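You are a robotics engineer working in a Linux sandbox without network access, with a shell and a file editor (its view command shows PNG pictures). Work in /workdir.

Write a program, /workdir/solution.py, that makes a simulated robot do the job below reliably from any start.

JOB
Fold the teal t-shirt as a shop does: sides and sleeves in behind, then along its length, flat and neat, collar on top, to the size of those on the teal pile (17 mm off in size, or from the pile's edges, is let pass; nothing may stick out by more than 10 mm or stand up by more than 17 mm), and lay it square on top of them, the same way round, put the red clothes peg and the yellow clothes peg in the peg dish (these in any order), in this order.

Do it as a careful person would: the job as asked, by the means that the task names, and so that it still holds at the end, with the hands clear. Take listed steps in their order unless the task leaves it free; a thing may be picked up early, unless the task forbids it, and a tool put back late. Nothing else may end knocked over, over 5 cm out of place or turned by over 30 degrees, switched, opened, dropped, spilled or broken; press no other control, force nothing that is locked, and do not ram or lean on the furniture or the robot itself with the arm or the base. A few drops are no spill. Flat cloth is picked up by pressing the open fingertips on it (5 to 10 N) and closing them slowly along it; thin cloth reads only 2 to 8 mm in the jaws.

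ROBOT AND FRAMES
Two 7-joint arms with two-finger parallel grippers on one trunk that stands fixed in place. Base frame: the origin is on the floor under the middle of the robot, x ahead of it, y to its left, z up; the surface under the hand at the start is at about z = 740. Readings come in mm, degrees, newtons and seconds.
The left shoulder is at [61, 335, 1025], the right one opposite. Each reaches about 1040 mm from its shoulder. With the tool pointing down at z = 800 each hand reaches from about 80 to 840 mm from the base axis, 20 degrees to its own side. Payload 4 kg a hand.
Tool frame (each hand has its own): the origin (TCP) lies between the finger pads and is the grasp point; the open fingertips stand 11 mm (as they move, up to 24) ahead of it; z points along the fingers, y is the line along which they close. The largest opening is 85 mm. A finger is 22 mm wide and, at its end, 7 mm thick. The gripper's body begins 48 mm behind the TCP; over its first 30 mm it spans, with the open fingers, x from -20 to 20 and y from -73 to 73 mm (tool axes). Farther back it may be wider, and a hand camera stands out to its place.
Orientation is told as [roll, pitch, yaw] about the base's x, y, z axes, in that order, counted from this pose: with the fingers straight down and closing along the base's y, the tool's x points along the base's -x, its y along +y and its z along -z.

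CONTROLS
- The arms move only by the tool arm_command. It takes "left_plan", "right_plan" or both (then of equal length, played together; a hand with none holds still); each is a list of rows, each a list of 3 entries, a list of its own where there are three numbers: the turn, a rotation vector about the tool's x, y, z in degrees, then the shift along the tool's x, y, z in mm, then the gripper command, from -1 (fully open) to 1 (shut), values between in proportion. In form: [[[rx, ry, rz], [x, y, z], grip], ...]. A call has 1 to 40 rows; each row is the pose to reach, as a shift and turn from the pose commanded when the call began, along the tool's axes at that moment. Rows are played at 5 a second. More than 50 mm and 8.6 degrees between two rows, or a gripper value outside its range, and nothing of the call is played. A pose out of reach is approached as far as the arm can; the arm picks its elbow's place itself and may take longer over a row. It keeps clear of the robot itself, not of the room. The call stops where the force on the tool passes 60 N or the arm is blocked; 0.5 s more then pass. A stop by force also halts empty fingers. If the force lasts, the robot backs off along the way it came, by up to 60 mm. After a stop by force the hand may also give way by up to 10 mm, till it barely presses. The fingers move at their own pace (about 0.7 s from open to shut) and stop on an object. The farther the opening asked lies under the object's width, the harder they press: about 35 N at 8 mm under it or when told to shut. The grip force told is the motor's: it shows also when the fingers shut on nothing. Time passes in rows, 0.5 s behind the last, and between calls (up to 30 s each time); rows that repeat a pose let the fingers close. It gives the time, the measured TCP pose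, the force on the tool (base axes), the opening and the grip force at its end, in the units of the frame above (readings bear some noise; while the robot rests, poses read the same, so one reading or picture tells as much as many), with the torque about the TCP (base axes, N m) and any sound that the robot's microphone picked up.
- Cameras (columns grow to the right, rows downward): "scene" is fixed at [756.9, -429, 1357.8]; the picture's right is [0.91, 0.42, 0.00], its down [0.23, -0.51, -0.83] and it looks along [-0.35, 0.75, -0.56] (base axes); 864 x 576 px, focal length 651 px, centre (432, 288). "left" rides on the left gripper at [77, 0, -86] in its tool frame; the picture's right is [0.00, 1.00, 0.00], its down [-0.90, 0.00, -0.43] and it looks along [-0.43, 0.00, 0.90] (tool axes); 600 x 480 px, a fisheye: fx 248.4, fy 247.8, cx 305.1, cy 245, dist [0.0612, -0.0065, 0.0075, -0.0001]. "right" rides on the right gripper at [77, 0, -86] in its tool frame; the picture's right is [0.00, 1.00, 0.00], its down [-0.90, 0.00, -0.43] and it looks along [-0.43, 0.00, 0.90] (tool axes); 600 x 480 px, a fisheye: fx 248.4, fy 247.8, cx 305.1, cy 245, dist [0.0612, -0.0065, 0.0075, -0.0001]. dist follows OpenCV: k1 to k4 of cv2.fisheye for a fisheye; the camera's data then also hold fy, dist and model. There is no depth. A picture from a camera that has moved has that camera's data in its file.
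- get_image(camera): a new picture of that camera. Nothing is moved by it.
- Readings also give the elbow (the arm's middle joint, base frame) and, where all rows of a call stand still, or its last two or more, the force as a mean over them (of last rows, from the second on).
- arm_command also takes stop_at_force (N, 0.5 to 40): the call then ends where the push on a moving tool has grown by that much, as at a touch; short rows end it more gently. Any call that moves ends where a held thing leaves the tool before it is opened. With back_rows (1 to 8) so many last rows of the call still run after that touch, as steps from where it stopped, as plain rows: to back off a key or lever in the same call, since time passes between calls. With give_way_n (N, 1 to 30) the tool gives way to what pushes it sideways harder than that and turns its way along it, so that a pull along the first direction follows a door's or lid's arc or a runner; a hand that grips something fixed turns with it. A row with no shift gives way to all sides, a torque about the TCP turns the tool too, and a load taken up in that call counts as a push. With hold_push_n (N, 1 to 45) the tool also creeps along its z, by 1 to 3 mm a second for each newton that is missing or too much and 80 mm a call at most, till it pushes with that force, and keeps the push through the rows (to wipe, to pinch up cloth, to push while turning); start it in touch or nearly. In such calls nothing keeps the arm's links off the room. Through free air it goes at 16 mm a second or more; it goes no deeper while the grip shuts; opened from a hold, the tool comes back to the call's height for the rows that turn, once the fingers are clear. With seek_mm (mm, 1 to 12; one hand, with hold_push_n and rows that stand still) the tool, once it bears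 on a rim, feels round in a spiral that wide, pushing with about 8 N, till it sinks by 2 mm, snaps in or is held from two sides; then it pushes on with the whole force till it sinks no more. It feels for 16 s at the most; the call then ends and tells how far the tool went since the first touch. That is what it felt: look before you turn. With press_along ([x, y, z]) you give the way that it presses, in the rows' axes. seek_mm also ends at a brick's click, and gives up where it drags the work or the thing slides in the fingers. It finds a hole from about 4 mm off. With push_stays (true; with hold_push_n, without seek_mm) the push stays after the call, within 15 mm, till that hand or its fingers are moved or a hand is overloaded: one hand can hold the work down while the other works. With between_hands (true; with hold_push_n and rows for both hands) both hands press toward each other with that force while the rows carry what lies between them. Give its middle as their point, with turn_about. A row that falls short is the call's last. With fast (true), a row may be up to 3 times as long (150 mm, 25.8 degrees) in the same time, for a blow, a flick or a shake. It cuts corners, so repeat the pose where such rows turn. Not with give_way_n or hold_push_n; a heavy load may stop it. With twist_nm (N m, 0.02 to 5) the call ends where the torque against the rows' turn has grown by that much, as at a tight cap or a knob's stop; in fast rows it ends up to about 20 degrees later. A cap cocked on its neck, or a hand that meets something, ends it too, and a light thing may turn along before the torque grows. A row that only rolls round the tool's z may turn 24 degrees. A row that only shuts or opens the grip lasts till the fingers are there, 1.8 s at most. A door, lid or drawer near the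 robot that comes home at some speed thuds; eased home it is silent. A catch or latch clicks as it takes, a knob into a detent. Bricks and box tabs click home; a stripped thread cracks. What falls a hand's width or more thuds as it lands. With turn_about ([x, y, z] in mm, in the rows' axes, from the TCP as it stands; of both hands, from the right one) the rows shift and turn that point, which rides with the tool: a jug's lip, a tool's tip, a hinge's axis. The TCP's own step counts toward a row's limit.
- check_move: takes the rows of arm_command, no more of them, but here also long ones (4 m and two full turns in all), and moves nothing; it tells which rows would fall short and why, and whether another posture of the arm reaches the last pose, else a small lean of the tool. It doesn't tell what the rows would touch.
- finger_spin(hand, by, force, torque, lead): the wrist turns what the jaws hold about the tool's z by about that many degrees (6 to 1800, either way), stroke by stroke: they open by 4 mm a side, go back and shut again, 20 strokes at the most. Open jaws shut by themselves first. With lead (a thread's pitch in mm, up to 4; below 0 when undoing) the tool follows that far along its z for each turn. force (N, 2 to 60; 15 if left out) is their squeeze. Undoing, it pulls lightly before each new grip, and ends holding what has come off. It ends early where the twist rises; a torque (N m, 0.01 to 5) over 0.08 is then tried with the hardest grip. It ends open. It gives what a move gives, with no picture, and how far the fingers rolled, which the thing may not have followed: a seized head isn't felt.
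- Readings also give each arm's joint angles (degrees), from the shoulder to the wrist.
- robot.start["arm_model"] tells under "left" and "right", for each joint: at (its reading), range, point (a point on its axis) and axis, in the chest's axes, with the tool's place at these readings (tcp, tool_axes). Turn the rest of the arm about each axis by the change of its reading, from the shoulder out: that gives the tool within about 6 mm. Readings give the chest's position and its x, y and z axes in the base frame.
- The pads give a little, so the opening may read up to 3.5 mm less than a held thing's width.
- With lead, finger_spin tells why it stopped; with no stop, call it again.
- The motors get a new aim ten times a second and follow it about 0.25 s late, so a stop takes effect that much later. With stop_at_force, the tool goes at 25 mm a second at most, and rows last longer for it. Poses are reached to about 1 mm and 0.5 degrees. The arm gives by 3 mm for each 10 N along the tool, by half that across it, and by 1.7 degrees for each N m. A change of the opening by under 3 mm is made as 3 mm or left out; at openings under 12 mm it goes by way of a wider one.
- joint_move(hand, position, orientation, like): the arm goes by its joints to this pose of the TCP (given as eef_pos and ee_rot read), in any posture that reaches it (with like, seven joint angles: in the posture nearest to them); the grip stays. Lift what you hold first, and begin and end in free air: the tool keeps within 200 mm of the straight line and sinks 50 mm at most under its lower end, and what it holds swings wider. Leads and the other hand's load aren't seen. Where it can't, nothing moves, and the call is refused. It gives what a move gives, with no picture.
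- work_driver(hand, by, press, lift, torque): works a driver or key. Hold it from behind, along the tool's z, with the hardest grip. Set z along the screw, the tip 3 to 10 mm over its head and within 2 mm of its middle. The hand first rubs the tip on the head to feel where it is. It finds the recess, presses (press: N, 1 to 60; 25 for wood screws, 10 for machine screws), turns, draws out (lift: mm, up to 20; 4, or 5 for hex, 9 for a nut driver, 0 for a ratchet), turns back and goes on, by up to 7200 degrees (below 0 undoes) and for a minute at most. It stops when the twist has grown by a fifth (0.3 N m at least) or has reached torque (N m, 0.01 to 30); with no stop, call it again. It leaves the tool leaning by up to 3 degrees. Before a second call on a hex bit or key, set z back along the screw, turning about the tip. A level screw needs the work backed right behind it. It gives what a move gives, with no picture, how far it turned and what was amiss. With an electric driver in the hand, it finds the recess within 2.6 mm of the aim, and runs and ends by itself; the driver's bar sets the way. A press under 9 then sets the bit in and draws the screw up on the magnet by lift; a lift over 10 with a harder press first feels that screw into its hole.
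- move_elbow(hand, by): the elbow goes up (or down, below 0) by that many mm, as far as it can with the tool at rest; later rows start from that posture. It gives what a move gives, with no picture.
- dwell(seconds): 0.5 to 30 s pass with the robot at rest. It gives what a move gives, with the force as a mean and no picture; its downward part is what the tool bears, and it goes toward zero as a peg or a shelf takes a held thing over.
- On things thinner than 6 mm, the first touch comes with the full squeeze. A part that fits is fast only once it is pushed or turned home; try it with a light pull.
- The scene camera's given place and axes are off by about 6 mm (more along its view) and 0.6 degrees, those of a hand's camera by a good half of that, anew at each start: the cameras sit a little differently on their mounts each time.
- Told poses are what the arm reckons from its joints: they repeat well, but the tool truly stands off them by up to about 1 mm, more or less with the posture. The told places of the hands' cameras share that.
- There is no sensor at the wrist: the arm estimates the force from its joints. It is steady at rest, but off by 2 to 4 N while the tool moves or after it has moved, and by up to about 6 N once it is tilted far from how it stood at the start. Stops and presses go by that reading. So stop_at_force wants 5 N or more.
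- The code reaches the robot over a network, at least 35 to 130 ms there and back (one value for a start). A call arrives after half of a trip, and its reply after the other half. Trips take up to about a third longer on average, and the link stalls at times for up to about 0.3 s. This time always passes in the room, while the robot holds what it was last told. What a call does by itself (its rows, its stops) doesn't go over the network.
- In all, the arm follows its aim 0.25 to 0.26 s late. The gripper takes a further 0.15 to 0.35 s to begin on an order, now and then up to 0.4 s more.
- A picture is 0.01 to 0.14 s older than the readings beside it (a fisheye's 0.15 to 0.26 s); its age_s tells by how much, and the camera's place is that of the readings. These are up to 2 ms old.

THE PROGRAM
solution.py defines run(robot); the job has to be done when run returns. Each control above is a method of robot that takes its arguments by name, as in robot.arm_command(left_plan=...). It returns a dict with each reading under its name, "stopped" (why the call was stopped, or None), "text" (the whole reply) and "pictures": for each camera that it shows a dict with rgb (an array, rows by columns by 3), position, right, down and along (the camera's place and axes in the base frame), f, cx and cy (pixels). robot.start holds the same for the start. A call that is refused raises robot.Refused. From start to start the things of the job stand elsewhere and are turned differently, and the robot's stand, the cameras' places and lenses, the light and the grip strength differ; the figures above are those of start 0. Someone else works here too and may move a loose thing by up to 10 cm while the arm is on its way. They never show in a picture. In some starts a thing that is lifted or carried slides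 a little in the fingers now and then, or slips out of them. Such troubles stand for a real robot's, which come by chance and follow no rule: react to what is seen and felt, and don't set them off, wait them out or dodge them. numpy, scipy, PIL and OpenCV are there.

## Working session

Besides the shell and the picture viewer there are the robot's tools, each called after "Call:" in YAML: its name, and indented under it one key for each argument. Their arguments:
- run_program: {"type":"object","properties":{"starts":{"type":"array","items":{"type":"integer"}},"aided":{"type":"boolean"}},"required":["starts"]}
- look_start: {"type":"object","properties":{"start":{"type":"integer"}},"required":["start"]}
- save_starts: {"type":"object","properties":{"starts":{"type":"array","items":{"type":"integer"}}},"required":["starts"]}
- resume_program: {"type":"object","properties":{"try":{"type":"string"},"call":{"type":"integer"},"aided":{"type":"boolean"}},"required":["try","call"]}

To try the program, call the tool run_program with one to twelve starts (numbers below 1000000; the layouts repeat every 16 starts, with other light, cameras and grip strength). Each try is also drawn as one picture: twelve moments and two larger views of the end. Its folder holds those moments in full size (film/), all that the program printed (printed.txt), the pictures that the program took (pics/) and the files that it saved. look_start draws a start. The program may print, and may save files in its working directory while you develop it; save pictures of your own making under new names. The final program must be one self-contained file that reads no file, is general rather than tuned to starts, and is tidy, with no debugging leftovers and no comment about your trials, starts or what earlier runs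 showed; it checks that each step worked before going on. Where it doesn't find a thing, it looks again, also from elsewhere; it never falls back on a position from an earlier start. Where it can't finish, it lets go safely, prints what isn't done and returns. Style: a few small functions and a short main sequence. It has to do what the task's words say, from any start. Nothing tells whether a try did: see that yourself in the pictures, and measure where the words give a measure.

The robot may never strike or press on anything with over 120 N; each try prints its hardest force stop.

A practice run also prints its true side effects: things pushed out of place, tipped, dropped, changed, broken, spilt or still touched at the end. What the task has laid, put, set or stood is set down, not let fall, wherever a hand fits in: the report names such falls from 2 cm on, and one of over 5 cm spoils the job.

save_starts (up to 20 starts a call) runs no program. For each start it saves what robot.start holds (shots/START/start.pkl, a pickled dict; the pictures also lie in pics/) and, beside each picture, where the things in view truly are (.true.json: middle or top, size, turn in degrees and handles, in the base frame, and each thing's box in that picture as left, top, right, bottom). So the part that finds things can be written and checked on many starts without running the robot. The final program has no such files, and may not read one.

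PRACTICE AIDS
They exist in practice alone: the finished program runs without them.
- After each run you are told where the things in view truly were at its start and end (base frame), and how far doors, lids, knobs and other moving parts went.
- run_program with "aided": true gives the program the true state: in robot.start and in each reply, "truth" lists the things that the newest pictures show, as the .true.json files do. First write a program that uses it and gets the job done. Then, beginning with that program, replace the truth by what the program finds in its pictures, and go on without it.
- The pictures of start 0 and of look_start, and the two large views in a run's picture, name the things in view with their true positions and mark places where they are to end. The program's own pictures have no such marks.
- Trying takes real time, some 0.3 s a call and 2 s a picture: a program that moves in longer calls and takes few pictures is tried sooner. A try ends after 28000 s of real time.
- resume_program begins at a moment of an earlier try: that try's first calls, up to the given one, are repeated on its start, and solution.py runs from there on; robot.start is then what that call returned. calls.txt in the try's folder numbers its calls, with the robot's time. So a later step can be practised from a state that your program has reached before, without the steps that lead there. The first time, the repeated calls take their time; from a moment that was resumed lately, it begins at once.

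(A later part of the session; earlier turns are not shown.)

```bash
cd /workdir; cat dev/p/2see* dev/p/3room*
```

```text
# ---------------------------------------------------------------- seeing

FINGERS_IN_PICTURE = np.array([(175, 268), (245, 268), (262, 375), (350, 375), (368, 268), (440, 268), (545, 480), (65, 480)])
PEG_HUES = {"red": (-25, 22), "yellow": (32, 75)}
Pile = namedtuple("Pile", "frame length width top")
Dish = namedtuple("Dish", "centre radius")
DISH_RIM, DISH_FLOOR = TABLE + 42, TABLE + 7
PRINT_BELOW_TOP = 5
# The shirt when flat: the hem's width, its length, and half its outline from the hem to the neck.
HEM, LENGTH = 317.0, 430.0
HALF_SHIRT = np.array([(0, HEM / 2), (-255, HEM / 2), (-265, 195), (-345, 225), (-400, 125), (-LENGTH, 50)])


def pixels(picture, points):
    x, y, z = ((points - picture["position"]) @ picture[axis] for axis in ("right", "down", "along"))
    off_axis = np.hypot(x, y) + 1e-9
    angle = np.arctan2(off_axis, z)
    scale = angle * np.polyval([*picture["dist"][::-1], 1], angle ** 2) / off_axis
    return np.stack([picture["cx"] + picture["f"] * scale * x, picture["cy"] + picture["fy"] * scale * y], -1)


def disc(radius):
    return cv2.getStructuringElement(cv2.MORPH_ELLIPSE, (2 * radius + 1, 2 * radius + 1))


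def area(outline):
    return cv2.contourArea(np.float32(outline))


def middle(outline):
    moments = cv2.moments(np.float32(outline))
    return np.array([moments["m10"], moments["m01"]]) / moments["m00"]


def rectangle(frame, length, width):
    return frame.base(np.array([(1, 1), (-1, 1), (-1, -1), (1, -1)]) * [length / 2, width / 2])


class View:
    """A hand camera's picture, redrawn as a map of the plane at height z, with the table's colour as white."""

    def __init__(self, picture, centre, z=TABLE + 4, half=400, cell=2.0):
        self.eye, self.z, self.cell, self.corner = picture["position"], z, cell, np.asarray(centre) - half
        steps = np.arange(0, 2 * half, cell)
        spots = pixels(picture, np.stack(np.meshgrid(self.corner[0] + steps, self.corner[1] + steps, [z]), -1)[:, :, 0]).astype(np.float32)
        clear = cv2.circle(np.zeros(picture["rgb"].shape[:2], np.uint8), (int(picture["cx"]), int(picture["cy"])), 285, 1, -1)
        self.seen = cv2.remap(cv2.fillPoly(clear, [FINGERS_IN_PICTURE], 0), spots, None, cv2.INTER_NEAREST) > 0
        rgb = cv2.remap(cv2.GaussianBlur(picture["rgb"], (0, 0), 0.6), spots, None, cv2.INTER_LINEAR).astype(np.float32) + 1
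        pale = rgb.min(2)
        self.rgb = rgb / np.median(rgb[self.seen & (pale > 0.75 * np.percentile(pale[self.seen], 95))], 0)
        red, green, blue = self.rgb.transpose(2, 0, 1)
        self.teal = self.seen & (green > 1.24 * red) & (green > 0.85 * blue) & (blue > 1.05 * red)
        self.hue = np.degrees(np.arctan2(0.866 * (green - blue), red - (green + blue) / 2))
        self.orange = self.seen & (red > 1.4 * blue) & (red > 1.2 * green) & (red > 0.2)

    def outlines(self, mask, least=0):
        """The outlines of a mask's blobs in the base frame, the largest first."""
        found = cv2.findContours(mask.astype(np.uint8), cv2.RETR_EXTERNAL, cv2.CHAIN_APPROX_NONE)[0]
        found = [self.corner + contour[:, 0] * self.cell for contour in found]
        return sorted((outline for outline in found if area(outline) > least), key=area, reverse=True)

    def inside(self, outline):
        cells = np.round((outline - self.corner) / self.cell).astype(np.int32)
        return cv2.fillPoly(np.zeros(self.seen.shape, np.uint8), [cells], 1) > 0

    def moved_to(self, points, z, to):
        """Where points at height z appear on the plane at height `to`."""
        return self.eye[:2] + (points - self.eye[:2]) * (self.eye[2] - to) / (self.eye[2] - z)

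    def cloth(self, pile=None):
        """The outlines of teal things, without the pile if that is given."""
        mask = cv2.morphologyEx(self.teal.astype(np.uint8), cv2.MORPH_CLOSE, disc(1))
        if pile:
            corners = rectangle(pile.frame, pile.length + 22, pile.width + 22)
            corners = np.r_[self.moved_to(corners, TABLE, self.z), self.moved_to(corners, pile.top, self.z)]
            mask[self.inside(cv2.convexHull(np.float32(corners))[:, 0])] = 0
        return self.outlines(cv2.morphologyEx(mask, cv2.MORPH_OPEN, disc(1)), 8000)

    def print_on(self, cloth):
        """The outline of the orange print on a piece of cloth, if it shows."""
        pale = (self.inside(cloth) & ~self.teal & (self.rgb[..., 0] > 0.36)).astype(np.uint8)
        for outline in self.outlines(cv2.morphologyEx(pale, cv2.MORPH_OPEN, disc(int(6 / self.cell))), 300):
            red, _, blue = np.median(self.rgb[self.inside(outline)], 0)
            if red > 1.2 * blue:
                return outline

    def ink_on(self, cloth):
        """Where a piece of cloth is printed: lighter and less teal than the rest of it."""
        inner, red = cv2.erode(np.uint8(self.inside(cloth)), disc(int(12 / self.cell))) > 0, self.rgb[..., 0]
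        warmth, plain = red / self.rgb[..., 1], self.inside(cloth) & self.teal
        return inner & (warmth > np.median(warmth[plain]) + 0.17) & (red > 1.45 * np.percentile(red[plain], 30))

    def lettering_on(self, cloth):
        """Whether the line of lettering, which is wider than the print, shows on a piece of cloth."""
        ink = self.ink_on(cloth)
        return ink.sum() > 20 and max(cv2.minAreaRect(np.float32(np.argwhere(ink)))[1]) * self.cell > 95

    def table(self):
        """The table's near edge (x) and its left edge (y)."""
        pale = (self.rgb.min(2) > 0.58) & (self.rgb.min(2) > 0.75 * self.rgb.max(2)) & self.seen
        top = self.inside(self.outlines(cv2.morphologyEx(pale.astype(np.uint8), cv2.MORPH_OPEN, disc(6)))[0])
        near = int(np.percentile(top.argmax(1)[top.any(1)], 35))
        left = np.percentile(len(top) - top[::-1, near + 10:near + 130].argmax(0), 50)
        return tuple(self.corner + np.array([near, left]) * self.cell)

    def dish(self):
        for outline in self.outlines(cv2.morphologyEx(self.orange.astype(np.uint8), cv2.MORPH_OPEN, disc(5)), 9000):
            centre, radius = cv2.minEnclosingCircle(np.float32(outline))
            if radius < 100 and area(outline) > 0.8 * np.pi * radius ** 2:
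                return Dish(np.array(centre), radius)

    def peg_in(self, dish, colour):
        """Whether something redder, or yellower, than the dish itself lies in it."""
        within = self.inside(dish.centre + unit(np.arange(0, 360, 10)) * 0.85 * dish.radius)
        off = self.hue - np.median(self.hue[within])
        differs = within & (off < -7 if colour == "red" else off > 14)
        return cv2.morphologyEx(np.uint8(differs), cv2.MORPH_OPEN, disc(1)).sum() * self.cell ** 2 > 130

    def pegs(self, colour):
        """The frames of the pegs of that colour that lie on the bare table."""
        red, _, blue = self.rgb.transpose(2, 0, 1)
        tint = (red - blue) / red
        tint -= cv2.medianBlur(np.uint8(np.clip(tint, -0.5, 0.5) * 200 + 100), 2 * int(35 / self.cell) + 1) / 200 - 0.5
        low, high = PEG_HUES[colour]
        mask = (self.seen & (tint > 0.13) & (red > 0.2) & (self.hue > low) & (self.hue < high)).astype(np.uint8)
        bare, found = self.seen & (self.rgb.min(2) > np.maximum(0.72 * self.rgb.max(2), 0.33)), []
        for outline in self.outlines(cv2.morphologyEx(mask, cv2.MORPH_CLOSE, disc(int(6 / self.cell))), 350):
            centre, sides, _ = cv2.minAreaRect(np.float32(outline))
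            around = self.inside(centre + (outline - centre) * 2) & ~self.inside(centre + (outline - centre) * 1.6)
            if 50 < max(sides) < 100 and 11 < min(sides) < 42 and bare[around].sum() > 0.72 * around.sum():
                moments = cv2.moments(np.float32(outline))
                heading = np.degrees(np.arctan2(2 * moments["mu11"], moments["mu20"] - moments["mu02"])) / 2
                own = Frame(middle(outline), heading).own(outline)
                found.append(Frame(middle(outline) + unit(heading) * (own[:, 0].max() + own[:, 0].min()) / 2, heading))
        return found


def crowding(values):
    """Where values crowd most, and how much they crowd."""
    counts, edges = np.histogram(values, np.arange(-600, 600.5))
    counts = cv2.GaussianBlur(counts.astype(float), (0, 0), 2.0).ravel()
    return edges[counts.argmax()] + 0.5, (counts ** 2).sum()


def squared_up(outline, centre, heading, spread=40):
    """The frame in which an outline's straight edges run ahead and across; its origin stays at centre."""
    frames = [Frame(centre, heading + turn) for turn in np.arange(-spread, spread, 0.5)]
    return max(frames, key=lambda frame: sum(crowding(values)[1] for values in frame.own(outline).T))


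def pile_in(view, top):
    """The pile in a view drawn at the height of its top: a rectangle with the print nearer to the collar than the lettering."""
    for cloth in view.cloth():
        mark = view.print_on(cloth)
        if mark is None or area(mark) < 1500:
            continue
        centre = middle(mark)
        lettering = view.ink_on(cloth) & ~view.inside(centre + (mark - centre) * 1.25)
        if lettering.any():
            away = centre - view.corner - np.argwhere(lettering)[:, ::-1].mean(0) * view.cell
            frame = squared_up(cloth[size(cloth - centre) < 180], centre, heading_of(away), 25)
            ahead, left = frame.own(cloth).T
            rear, right, left_edge = (crowding(values)[0] for values in (ahead[ahead < 0], left[left < 0], left[left > 0]))
            front = ahead[np.abs(left) < 75].max()
            return Pile(Frame(frame.base([(front + rear) / 2, (right + left_edge) / 2]), frame.heading), front - rear, left_edge - right, top)


def inward(outline, reach=45):
    """For each point of an outline: the way into the cloth, and how far the point juts out."""
    steps = int(reach / size(np.diff(outline, axis=0)).mean())
    before, after = np.roll(outline, steps, 0), np.roll(outline, -steps, 0)
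    normal = (after - before)[:, ::-1] * [-1, 1] * np.sign(cv2.contourArea(np.float32(outline), oriented=True))
    normal /= size(normal)[:, None] + 1e-9
    return normal, (((before + after) / 2 - outline) * normal).sum(1)


def tip_of(outline, score):
    """A spot to pinch, just inside the jutting point of the outline that scores best."""
    normal, jut = inward(outline)
    best = np.argmax(score + jut)
    return outline[best] + normal[best] * 17


def edges_between(own, near, far):
    """The right and the left limit of an outline (in its own frame) between two stations."""
    across = own[(own[:, 0] >= near) & (own[:, 0] <= far), 1]
    return np.array([across.min(), across.max()]) if len(across) else np.zeros(2)


def edges_at(own, stations):
    return np.array([edges_between(own, a - 8, a + 8) for a in stations])


def centred(frame, stations, edges):
    """The frame moved onto the line that runs midway between these edges."""
    slope, offset = np.polyfit(stations, edges.mean(1), 1)
    return Frame(frame.base([0, offset]), frame.heading + np.degrees(slope))


def corner_of(own, side):
    """A spot to pinch in the far left (1) or far right (-1) corner of an outline."""
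    return own[np.argmax(own @ [1, side])] - [14, side * 13]


def find_hem(outline, toward=None):
    """The hem, a straight edge between two parallel sides: a frame in its middle that looks outward."""
    best, least = None, 6.5
    for heading in np.arange(0, 360, 1.5) if toward is None else toward + np.arange(-30, 30, 1.5):
        frame = Frame(middle(outline), heading)
        own = frame.own(outline)
        end = np.median(own[own[:, 0] > own[:, 0].max() - 25, 0])
        right, left = np.median(edges_at(own, end - np.arange(30, 140, 20)), 0)
        if end > 70 and abs(left - right - HEM) < 26:
            model = [(end - a, b) for a in range(30, 140, 10) for b in (right, left)] + [(end, b) for b in np.linspace(right + 30, left - 30, 20)]
            misses = size(np.array(model)[:, None] - own).min(1)
            miss = misses.mean() + 0.08 * abs(left - right - HEM)
            if miss < least and misses.max() < 24:
                best, least = Frame(frame.base([end, (left + right) / 2]), heading), miss
    return best


# ---------------------------------------------------------------- the table and what stands on it

class Room:
    """The table's edges, the pile, the dish, and the best place between them for the flat shirt."""

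    def __init__(self, near, left, pile, dish):
        self.near, self.left, self.pile, self.dish = near, left, pile, dish
        self.front = max(near + 30, 320)
        shirt = np.linspace(HALF_SHIRT[:-1], HALF_SHIRT[1:], 8).reshape(-1, 2)
        shirt = np.concatenate([shirt * [1, across] for across in np.linspace(-1, 1, 9)])
        frames = [Frame([self.front, y] + unit(turn) * LENGTH, turn)
                  for y in np.arange(pile.frame.origin[1], dish.centre[1], 5) for turn in (-10, -5, 0, 5, 10)]
        self.hem = max(frames, key=lambda f: min(self.margins(f.base(shirt)).min(), 55) - 0.04 * abs(f.origin[1]) - 0.7 * abs(f.heading))
        self.centre = self.hem.base([-LENGTH / 2, 0])
        self.side = 1 if self.centre[1] > 0 else -1

    def margins(self, points):
        """How far points lie beside the pile and beside the dish."""
        beyond = np.abs(self.pile.frame.own(points)) - [self.pile.length / 2 + 8, self.pile.width / 2 + 8]
        return np.array([size(np.maximum(beyond, 0)) + np.minimum(beyond.max(-1), 0), size(points - self.dish.centre) - self.dish.radius])

    def distance(self, points):
        beside, z = np.maximum(self.margins(points[..., :2]), 0), points[..., 2]
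        above = np.maximum([z - self.pile.top, z - DISH_RIM], 0)
        return np.minimum(np.hypot(beside, above).min(0), z - TABLE)


def search(arms, hand, find, z, what, first=None):
    """Looks from one place after another until `find` sees something in the view."""
    arms.only(hand)
    spots = [(560, 220), (480, 420), (720, 220), (560, -50), (420, 100), (700, 420)]
    for spot in ([] if first is None else [first]) + [np.array([x, y * SIDE[hand] - 150 * (hand == "right")], float) for x, y in spots]:
        found = find(View(arms.look(hand, spot, 390), spot, z, 450))
        if found:
            return found
    raise Trouble(f"{what} could not be found")


def find_pile(arms, top, near):
    pile = search(arms, "right", lambda view: pile_in(view, top), top, "the pile", near)
    for _ in range(3):
        spot = pile.frame.origin
        pile = pile_in(View(arms.look("right", spot, 340), spot, top - 13, 200, 1.0), top) or pile
        if size(pile.frame.origin - spot) < 25:
            break
    return pile


def feel_top(arms, spot, top):
    """The height at which the right hand's fingertips meet what was seen at about that height."""
    arms.travel({"right": np.r_[spot, top + 70]}, gap=30)
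    arms.shift(["right"], [((0, 0, top + 30 - arms.pose["right"][Z]), 30)])
    touched = not arms.shift(["right"], [((0, 0, -55), 30)], stop_at_force=9)
    felt = arms.pose["right"][Z]
    arms.shift(["right"], [((0, 0, 50), 30)])
    return felt if touched and abs(felt - top) < 22 else top


def measure_pile(arms):
    """Sights the pile's print from three sides and feels its height, which also tells how the right camera sits on its hand."""
    rough = search(arms, "right", lambda view: pile_in(view, TABLE + 60), TABLE + 60, "the pile")
    spot, sights = rough.frame.origin, []
    for turn, aside in ((80, (0, -70)), (0, (-30, 110)), (-80, (0, -70))):
        view = View(arms.look("right", spot + aside, 340, 180 + bearing("right", spot) + turn), spot, rough.top, 150, 1.0)
        mark = view.print_on(rectangle(rough.frame, rough.length, rough.width))
        if mark is not None:
            sights.append((view, middle(mark), tool_axes(arms.pose["right"][ATTITUDE])[:2, :2]))

    def misfit(guess):
        misses = [view.moved_to(seen, view.z, guess[2]) + axes @ guess[3:] - guess[:2] for view, seen, axes in sights]
        return np.r_[np.ravel(misses), 0.02 * (guess[:3] - [*spot, rough.top]), 0.1 * guess[3:]]

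    fit = least_squares(misfit, [*spot, rough.top, 0, 0]).x
    top = feel_top(arms, fit[:2], fit[2] + PRINT_BELOW_TOP)
    arms.camera_offset["right"] = np.r_[fit[3:], fit[2] + PRINT_BELOW_TOP - top]
    return find_pile(arms, top, fit[:2])


def find_dish(arms, near=None):
    if near is not None:
        dish = View(arms.look(arms.only("left"), near, 130), near, DISH_RIM, 200, 1.0).dish()
        if dish:
            return dish
    return search(arms, "left", View.dish, DISH_RIM, "the dish", near)


def survey(arms):
    arms.rest(*HANDS)
    pile = measure_pile(arms)
    near, left = search(arms, "left", View.table, TABLE, "the table")
    arms.room = Room(near, left, pile, find_dish(arms))
    return arms.room
```

```bash
cd /workdir; cat dev/p/4cloth* dev/p/5spread*
```

```text
# ---------------------------------------------------------------- handling cloth

def hover(arms, spots, facing=None, leans=None, firm=0.15):
    """For each hand, a pose at its spot on the table with both fingertips level; they close across the heading that the hand faces."""
    choices = {}
    for hand, spot in spots.items():
        turn, lean = (values.ravel() for values in np.meshgrid(np.arange(-130, 131, 5.0), np.arange(-15, 61, 3.0)))
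        heading = bearing(hand, spot) + turn
        lean = unit(heading) * lean[:, None]
        cost = size(lean - (leans or {}).get(hand, 0)) ** 2 + 0.02 * turn ** 2
        choices[hand] = (np.c_[180 + heading, lean], cost + (firm * (heading - facing[hand]) ** 2 if facing else 0))
    attitudes = arms.choose({hand: np.r_[spot, TABLE + 12] for hand, spot in spots.items()}, choices)
    return {hand: np.r_[spots[hand], TABLE, attitude, 0, -11 * np.clip(attitude[1:] @ unit(attitude[0] - 180) / 15, -1, 1)]
            for hand, attitude in attitudes.items()}


def varied(pose, shift=(0, 0), up=0, gap=0):
    return pose + np.r_[shift, up, 0, 0, 0, gap, 0]


def pinch(arms, spots, facing=None, leans=None, firm=0.15, gap=32, floor=-1.5):
    """Presses the fingertips on the cloth, down to `floor` above the table, and shuts them."""
    poses = hover(arms, spots, facing, leans, firm)
    arms.travel({hand: np.r_[spot, TABLE + floor + 110] for hand, spot in spots.items()}, {hand: poses[hand][ATTITUDE] for hand in spots}, gap)
    for depth, least in ((floor, 1.4), (floor - 2.5, 0.6)):
        steps = ((30, gap), (10, gap), (2, gap), (0, gap), (0, gap / 2), (0, 0))
        arms.play({hand: [varied(pose, up=depth + above, gap=opening) for above, opening in steps] for hand, pose in poses.items()})
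        poses = {hand: pose for hand, pose in poses.items() if not (arms.holds(hand) and least < arms.opening(hand) < 18)}
        if not poses:
            return
        arms.shift(poses, [((0, 0, 4), gap)])
    raise Trouble("the fingers missed the cloth")


def carry(arms, ways, attitudes=None, **options):
    if not arms.move(ways, attitudes, **options) or not all(map(arms.holds, ways)):
        raise Trouble("the cloth was lost or an arm was stopped")


def release(arms, edges, gap=28, reach=26):
    """Opens each hand and wipes the pinched-up pleat over, the way in which the cloth's edge lies."""
    arms.shift(edges, [((0, 0, 0), gap)])
    paths = {}
    for hand, way in edges.items():
        closing = unit(heading_of(tool_axes(arms.pose[hand][ATTITUDE])[:, 1]))
        wipe = closing * np.sign(closing @ way) * reach
        paths[hand] = [varied(arms.pose[hand], wipe * share, up) for share, up in ((0.5, 0), (1, 2), (1.15, 45), (1.15, 60))]
    arms.play(paths)


def put_down(arms, room):
    """Lowers whatever the hands still hold onto the free part of the table, and lets go."""
    holding = [hand for hand in HANDS if arms.holds(hand)]
    for hand in HANDS:
        if hand not in holding:
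            arms.shift([hand], [((0, 0, 0), 60), ((0, 0, 50), 60)])
    if len(holding) == 1:
        hand = arms.only(holding[0])
        high = max(arms.pose[hand][Z], TABLE + 150)
        arms.move({hand: [np.r_[arms.pose[hand][:2], high], np.r_[room.centre, high], np.r_[room.centre + [100, 0], TABLE + 40]]})
    elif holding:
        arms.move({hand: [np.r_[arms.pose[hand][:2], TABLE + 30 + 60 * (room.margins(arms.pose[hand][:2]).min() < 30)]] for hand in holding})
    if holding:
        release(arms, dict.fromkeys(holding, np.zeros(2)), 50)


class Hold:
    """One hand, or both with the cloth stretched between them, taken along by their middle."""

    def __init__(self, arms, span=None):
        self.arms, self.hands = arms, [hand for hand in HANDS if arms.holds(hand)]
        left, right = arms.pose[self.hands[0]][:2], arms.pose[self.hands[-1]][:2]
        self.centre, self.span = (left + right) / 2, span or size(left - right)
        self.heading = wrapped(heading_of(left - right) - 90) if len(self.hands) == 2 else 0

    def through(self, stations, heading=None, attitudes=None, **options):
        """Carries the cloth through (middle, z) stations, turning evenly to a heading."""
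        heading = self.heading if heading is None else heading
        headings = np.linspace(self.heading, heading, len(stations) + 1)[1:]
        ways = {hand: [np.r_[centre + unit(h + 90) * SIDE[hand] * self.span / 2, z] for (centre, z), h in zip(stations, headings)]
                for hand in self.hands}
        if attitudes is None:
            middles = {hand: 180 + bearing(hand, ways[hand][-1]) for hand in self.hands}
            attitudes = {hand: [m + np.clip(self.arms.pose[hand][YAW] + heading - self.heading - m, -110, 110), 0, 0] for hand, m in middles.items()}
        carry(self.arms, ways, attitudes, **options)
        self.centre, self.heading = stations[-1][0], heading

    def hoist(self, over, high, attitudes=None):
        """Peels the cloth off the table, so that it ends hanging above `over`."""
        self.through([(self.centre + (over - self.centre) * along, TABLE + (high - TABLE) * up)
                      for along, up in ((0.05, 0.15), (0.3, 0.4), (0.7, 0.7), (1, 1))], attitudes=attitudes)

    def bring(self, spot, high, heading=None, attitudes=None):
        self.through([(place, high) for place in np.linspace(self.centre, spot, 6)[1:]], heading, attitudes)

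    def draw_out(self, touch, way, length, run, end=8, heading=None):
        """Touches the hanging cloth down and lays it along `way`; a run longer than the cloth draws it taut."""
        high = min(run, length)
        stations = [(touch - way * 20, TABLE + length + 30)] * 3 + [(touch, TABLE + length - 5), (touch + way * 12, TABLE + high - 12)]
        stations += [(touch + way * run * t, TABLE + high * (1 - t) + end * t + 16 * np.sin(np.pi * t)) for t in (0.25, 0.5, 0.7, 0.88, 1)]
        self.through(stations, heading, pace=38)

    def let_go(self, way, gap=30):
        release(self.arms, {hand: way + SIDE[hand] * unit(self.heading + 90) for hand in self.hands}, gap)


def fold_over(arms, goals, attitudes=None, rise=0.42, end=8, reach=26):
    """Carries pinched cloth in an arc to its goal, and lets go there."""
    ways, turns = {}, np.linspace(0, np.pi, 9)[1:, None]
    for hand, goal in goals.items():
        start = arms.pose[hand][:2]
        ways[hand] = np.c_[start + (goal - start) * (1 - np.cos(turns)) / 2, TABLE + end * turns / np.pi + rise * size(goal - start) * np.sin(turns)]
    carry(arms, ways, attitudes or {hand: arms.pose[hand][ATTITUDE] for hand in goals})
    release(arms, dict.fromkeys(goals, goal - start), reach=reach)


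def see_shirt(arms, room, spot=None, z=TABLE + 4):
    """A view that shows the whole shirt, and the shirt's outline in it."""
    spot, found = room.centre + [30, 0] if spot is None else spot, None
    for height in (360, 420, 450):
        view = View(arms.look(arms.only("right"), spot, height), spot, z, 440)
        cloths = [cloth for cloth in view.cloth(room.pile) if middle(cloth)[0] > room.near - 60]
        if cloths:
            found = view, cloths[0]
            unseen = view.inside(cloths[0]) & (cv2.dilate(np.uint8(~view.seen), disc(3)) > 0)
            if not unseen.any() and size(middle(cloths[0]) - spot) < 170:
                break
            spot = (cloths[0].min(0) + cloths[0].max(0)) / 2
    return found or search(arms, "right", lambda view: next(((view, cloth) for cloth in view.cloth(room.pile)), None), z, "the t-shirt")


# ---------------------------------------------------------------- spreading the shirt

def crossing(left, right):
    """How far hands at these two spots are turned from standing side by side before the robot."""
    return wrapped(heading_of(left - right) - 90 - heading_of((left + right) / 2 - [60, 0]))


def grippable(room, outline):
    """A penalty for the points of an outline where the fingers have no room."""
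    return -5 * np.maximum(42 - room.margins(outline).min(0), 0) - 5 * np.maximum(room.near + 5 - outline[:, 0], 0)


def take_both_ends(arms, room, cloth):
    """Hangs the shirt from one tip and draws it out in a strip; the other hand takes the strip's free end."""
    far, near = HANDS[::room.side]
    pinch(arms, {arms.only(far): tip_of(cloth, size(cloth - middle(cloth)) + grippable(room, cloth))}, gap=40)
    strip = Frame(room.centre, 22 * room.side)
    hold = Hold(arms)
    hold.hoist(middle(cloth), TABLE + 600)
    hold.bring(strip.base([-220, 0]), TABLE + 600)
    hold.draw_out(strip.base([-200, 0]), strip.ahead, 500, 450, end=45)
    strips = View(arms.look(near, strip.base([-70, 130 * SIDE[near]]), 330), strip.base([-70, 0])).cloth(room.pile)
    if not strips:
        raise Trouble("the strip of cloth could not be seen")
    pinch(arms, {near: tip_of(strips[0], size(strips[0] - hold.centre) + grippable(room, strips[0]))}, gap=40)


def take_new_tip(arms, room, cloth, held):
    """Takes the tip that hung lowest, and of the two spots just held the one that is farther from it."""
    low = tip_of(cloth, room.hem.own(cloth)[:, 0] + grippable(room, cloth))
    end = max(held, key=lambda spot: size(spot - low))
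    end = tip_of(cloth, size(cloth - low) - 2 * np.maximum(size(cloth - end) - 60, 0) + grippable(room, cloth))
    left, right = (low, end) if abs(crossing(low, end)) < 90 else (end, low)
    pinch(arms, {"left": left, "right": right}, gap=40)


def lay_by_tips(arms, room, over=None):
    """Lays the shirt, hanging from two tips, toward the robot; gives the two spots where it was let go."""
    hold = Hold(arms)
    hold.hoist(hold.centre if over is None else over, TABLE + 470)
    hold.bring(room.hem.base([10, 0]), TABLE + 470, room.hem.heading)
    hold.draw_out(room.hem.base([-10, 0]), -room.hem.ahead, 375, 375, end=20)
    held = [arms.pose[hand][:2].copy() for hand in HANDS]
    hold.let_go(-room.hem.ahead, 40)
    return held


def smooth_hem(arms, hem):
    """Strokes outward over the hem, just above the flat cloth, which unrolls its edge and its corners."""
    poses = hover(arms, {hand: hem.base([30, SIDE[hand] * 140]) for hand in HANDS})
    stroke = ((1, 50), (1, 20), (1, 10.5), (0.75, 10.5), (0.5, 10.5), (0.25, 10.5), (0, 10.5), (0, 50))
    arms.travel({hand: np.r_[hem.base([-65, SIDE[hand] * 110]), TABLE + 110] for hand in HANDS}, {hand: poses[hand][ATTITUDE] for hand in HANDS}, 44)
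    arms.play({hand: [varied(pose, back * (-95 * hem.ahead - SIDE[hand] * 30 * hem.left), up, 44) for back, up in stroke]
               for hand, pose in poses.items()})


def lay_by_hem(arms, room, cloth, hem, front_up):
    """Lays the shirt down by its hem: front down if the hands can take it so, else sideways and front up. Gives the hem's heading."""
    left, right = (hem.base(corner_of(hem.own(cloth), side)) for side in ((-1, 1) if front_up else (1, -1)))
    sideways = abs(crossing(left, right)) > 108
    if sideways:
        left, right = right, left
    spots, heading = {"left": left, "right": right}, 90 * -room.side if sideways else room.hem.heading
    if front_up == sideways:
        turn = heading - wrapped(heading_of(left - right) - 90)
        pinch(arms, spots, {hand: bearing(hand, spot) - turn / 2 for hand, spot in spots.items()}, gap=30)
    else:
        pinch(arms, spots, dict.fromkeys(HANDS, wrapped(hem.heading + 90, 180)), firm=1, gap=32)
    hold, way = Hold(arms, (size(left - right) + HEM - 30) / 2), unit(heading)
    hold.hoist(hem.base([-200, 0]), TABLE + 530)
    if sideways:
        hold.bring(room.centre + [30, 0] - way * 130, TABLE + 530, heading * 0.6)
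        hold.draw_out(room.centre + [30, 0] - way * 110, way, LENGTH - 15, 240, heading=heading)
    else:
        hold.bring(room.hem.base([-LENGTH - 65, 0]), TABLE + 530, heading)
        hold.draw_out(room.hem.base([-LENGTH - 45, 0]), way, LENGTH - 15, LENGTH + 25)
    hold.let_go(way)
    return heading


def flat_shirt(cloth, hem):
    """The frame of a shirt that lies flat: the middle of its hem, looking away from its neck."""
    own = hem.own(cloth)
    length = -own[:, 0].min()
    body, neck, chest = edges_at(own, (-50, -130, -210)), edges_between(own, -length, 14 - length), edges_between(own, -350, -270)
    if -9 < length - LENGTH < 20 and np.diff(body).min() > HEM - 18 and 112 < np.diff(neck)[0] < 190 and abs(neck.mean()) < 20 and min(chest * [-1, 1]) > HEM / 2 + 15:
        return centred(hem, [-50, -130, -210, -length, -length], np.r_[body, [neck, neck]])


def spread_shirt(arms, room):
    """Works on the shirt until it lies flat, front down, with its hem at the far side; gives its frame and outline."""
    held, toward, tip_lays, hem_lays, smoothed = None, None, 0, 0, False
    for _ in range(30):
        view, cloth = see_shirt(arms, room)
        hem = find_hem(cloth, toward)
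        front_up = toward not in (None, room.hem.heading) or view.lettering_on(cloth)
        in_place = hem and not front_up and size(hem.origin - room.hem.origin) < 50 and abs(wrapped(hem.heading - room.hem.heading)) < 10
        shirt = in_place and flat_shirt(cloth, hem)
        if shirt:
            return shirt, shirt.own(cloth)
        smoothed = in_place and not smoothed and 9 < hem.own(cloth)[:, 0].min() + LENGTH < 45
        try:
            if smoothed:
                smooth_hem(arms, hem)
            elif hem and hem_lays < 6:
                held, toward, hem_lays = None, lay_by_hem(arms, room, cloth, hem, front_up), hem_lays + 1
            elif held and tip_lays < 4:
                take_new_tip(arms, room, cloth, held)
                held, tip_lays = lay_by_tips(arms, room, middle(cloth)), tip_lays + 1
            else:
                take_both_ends(arms, room, cloth)
                held, toward, tip_lays, hem_lays = lay_by_tips(arms, room), None, 1, 0
        except Trouble:
            put_down(arms, room)
            held, toward = None, None
    raise Trouble("the t-shirt would not lie flat")
```

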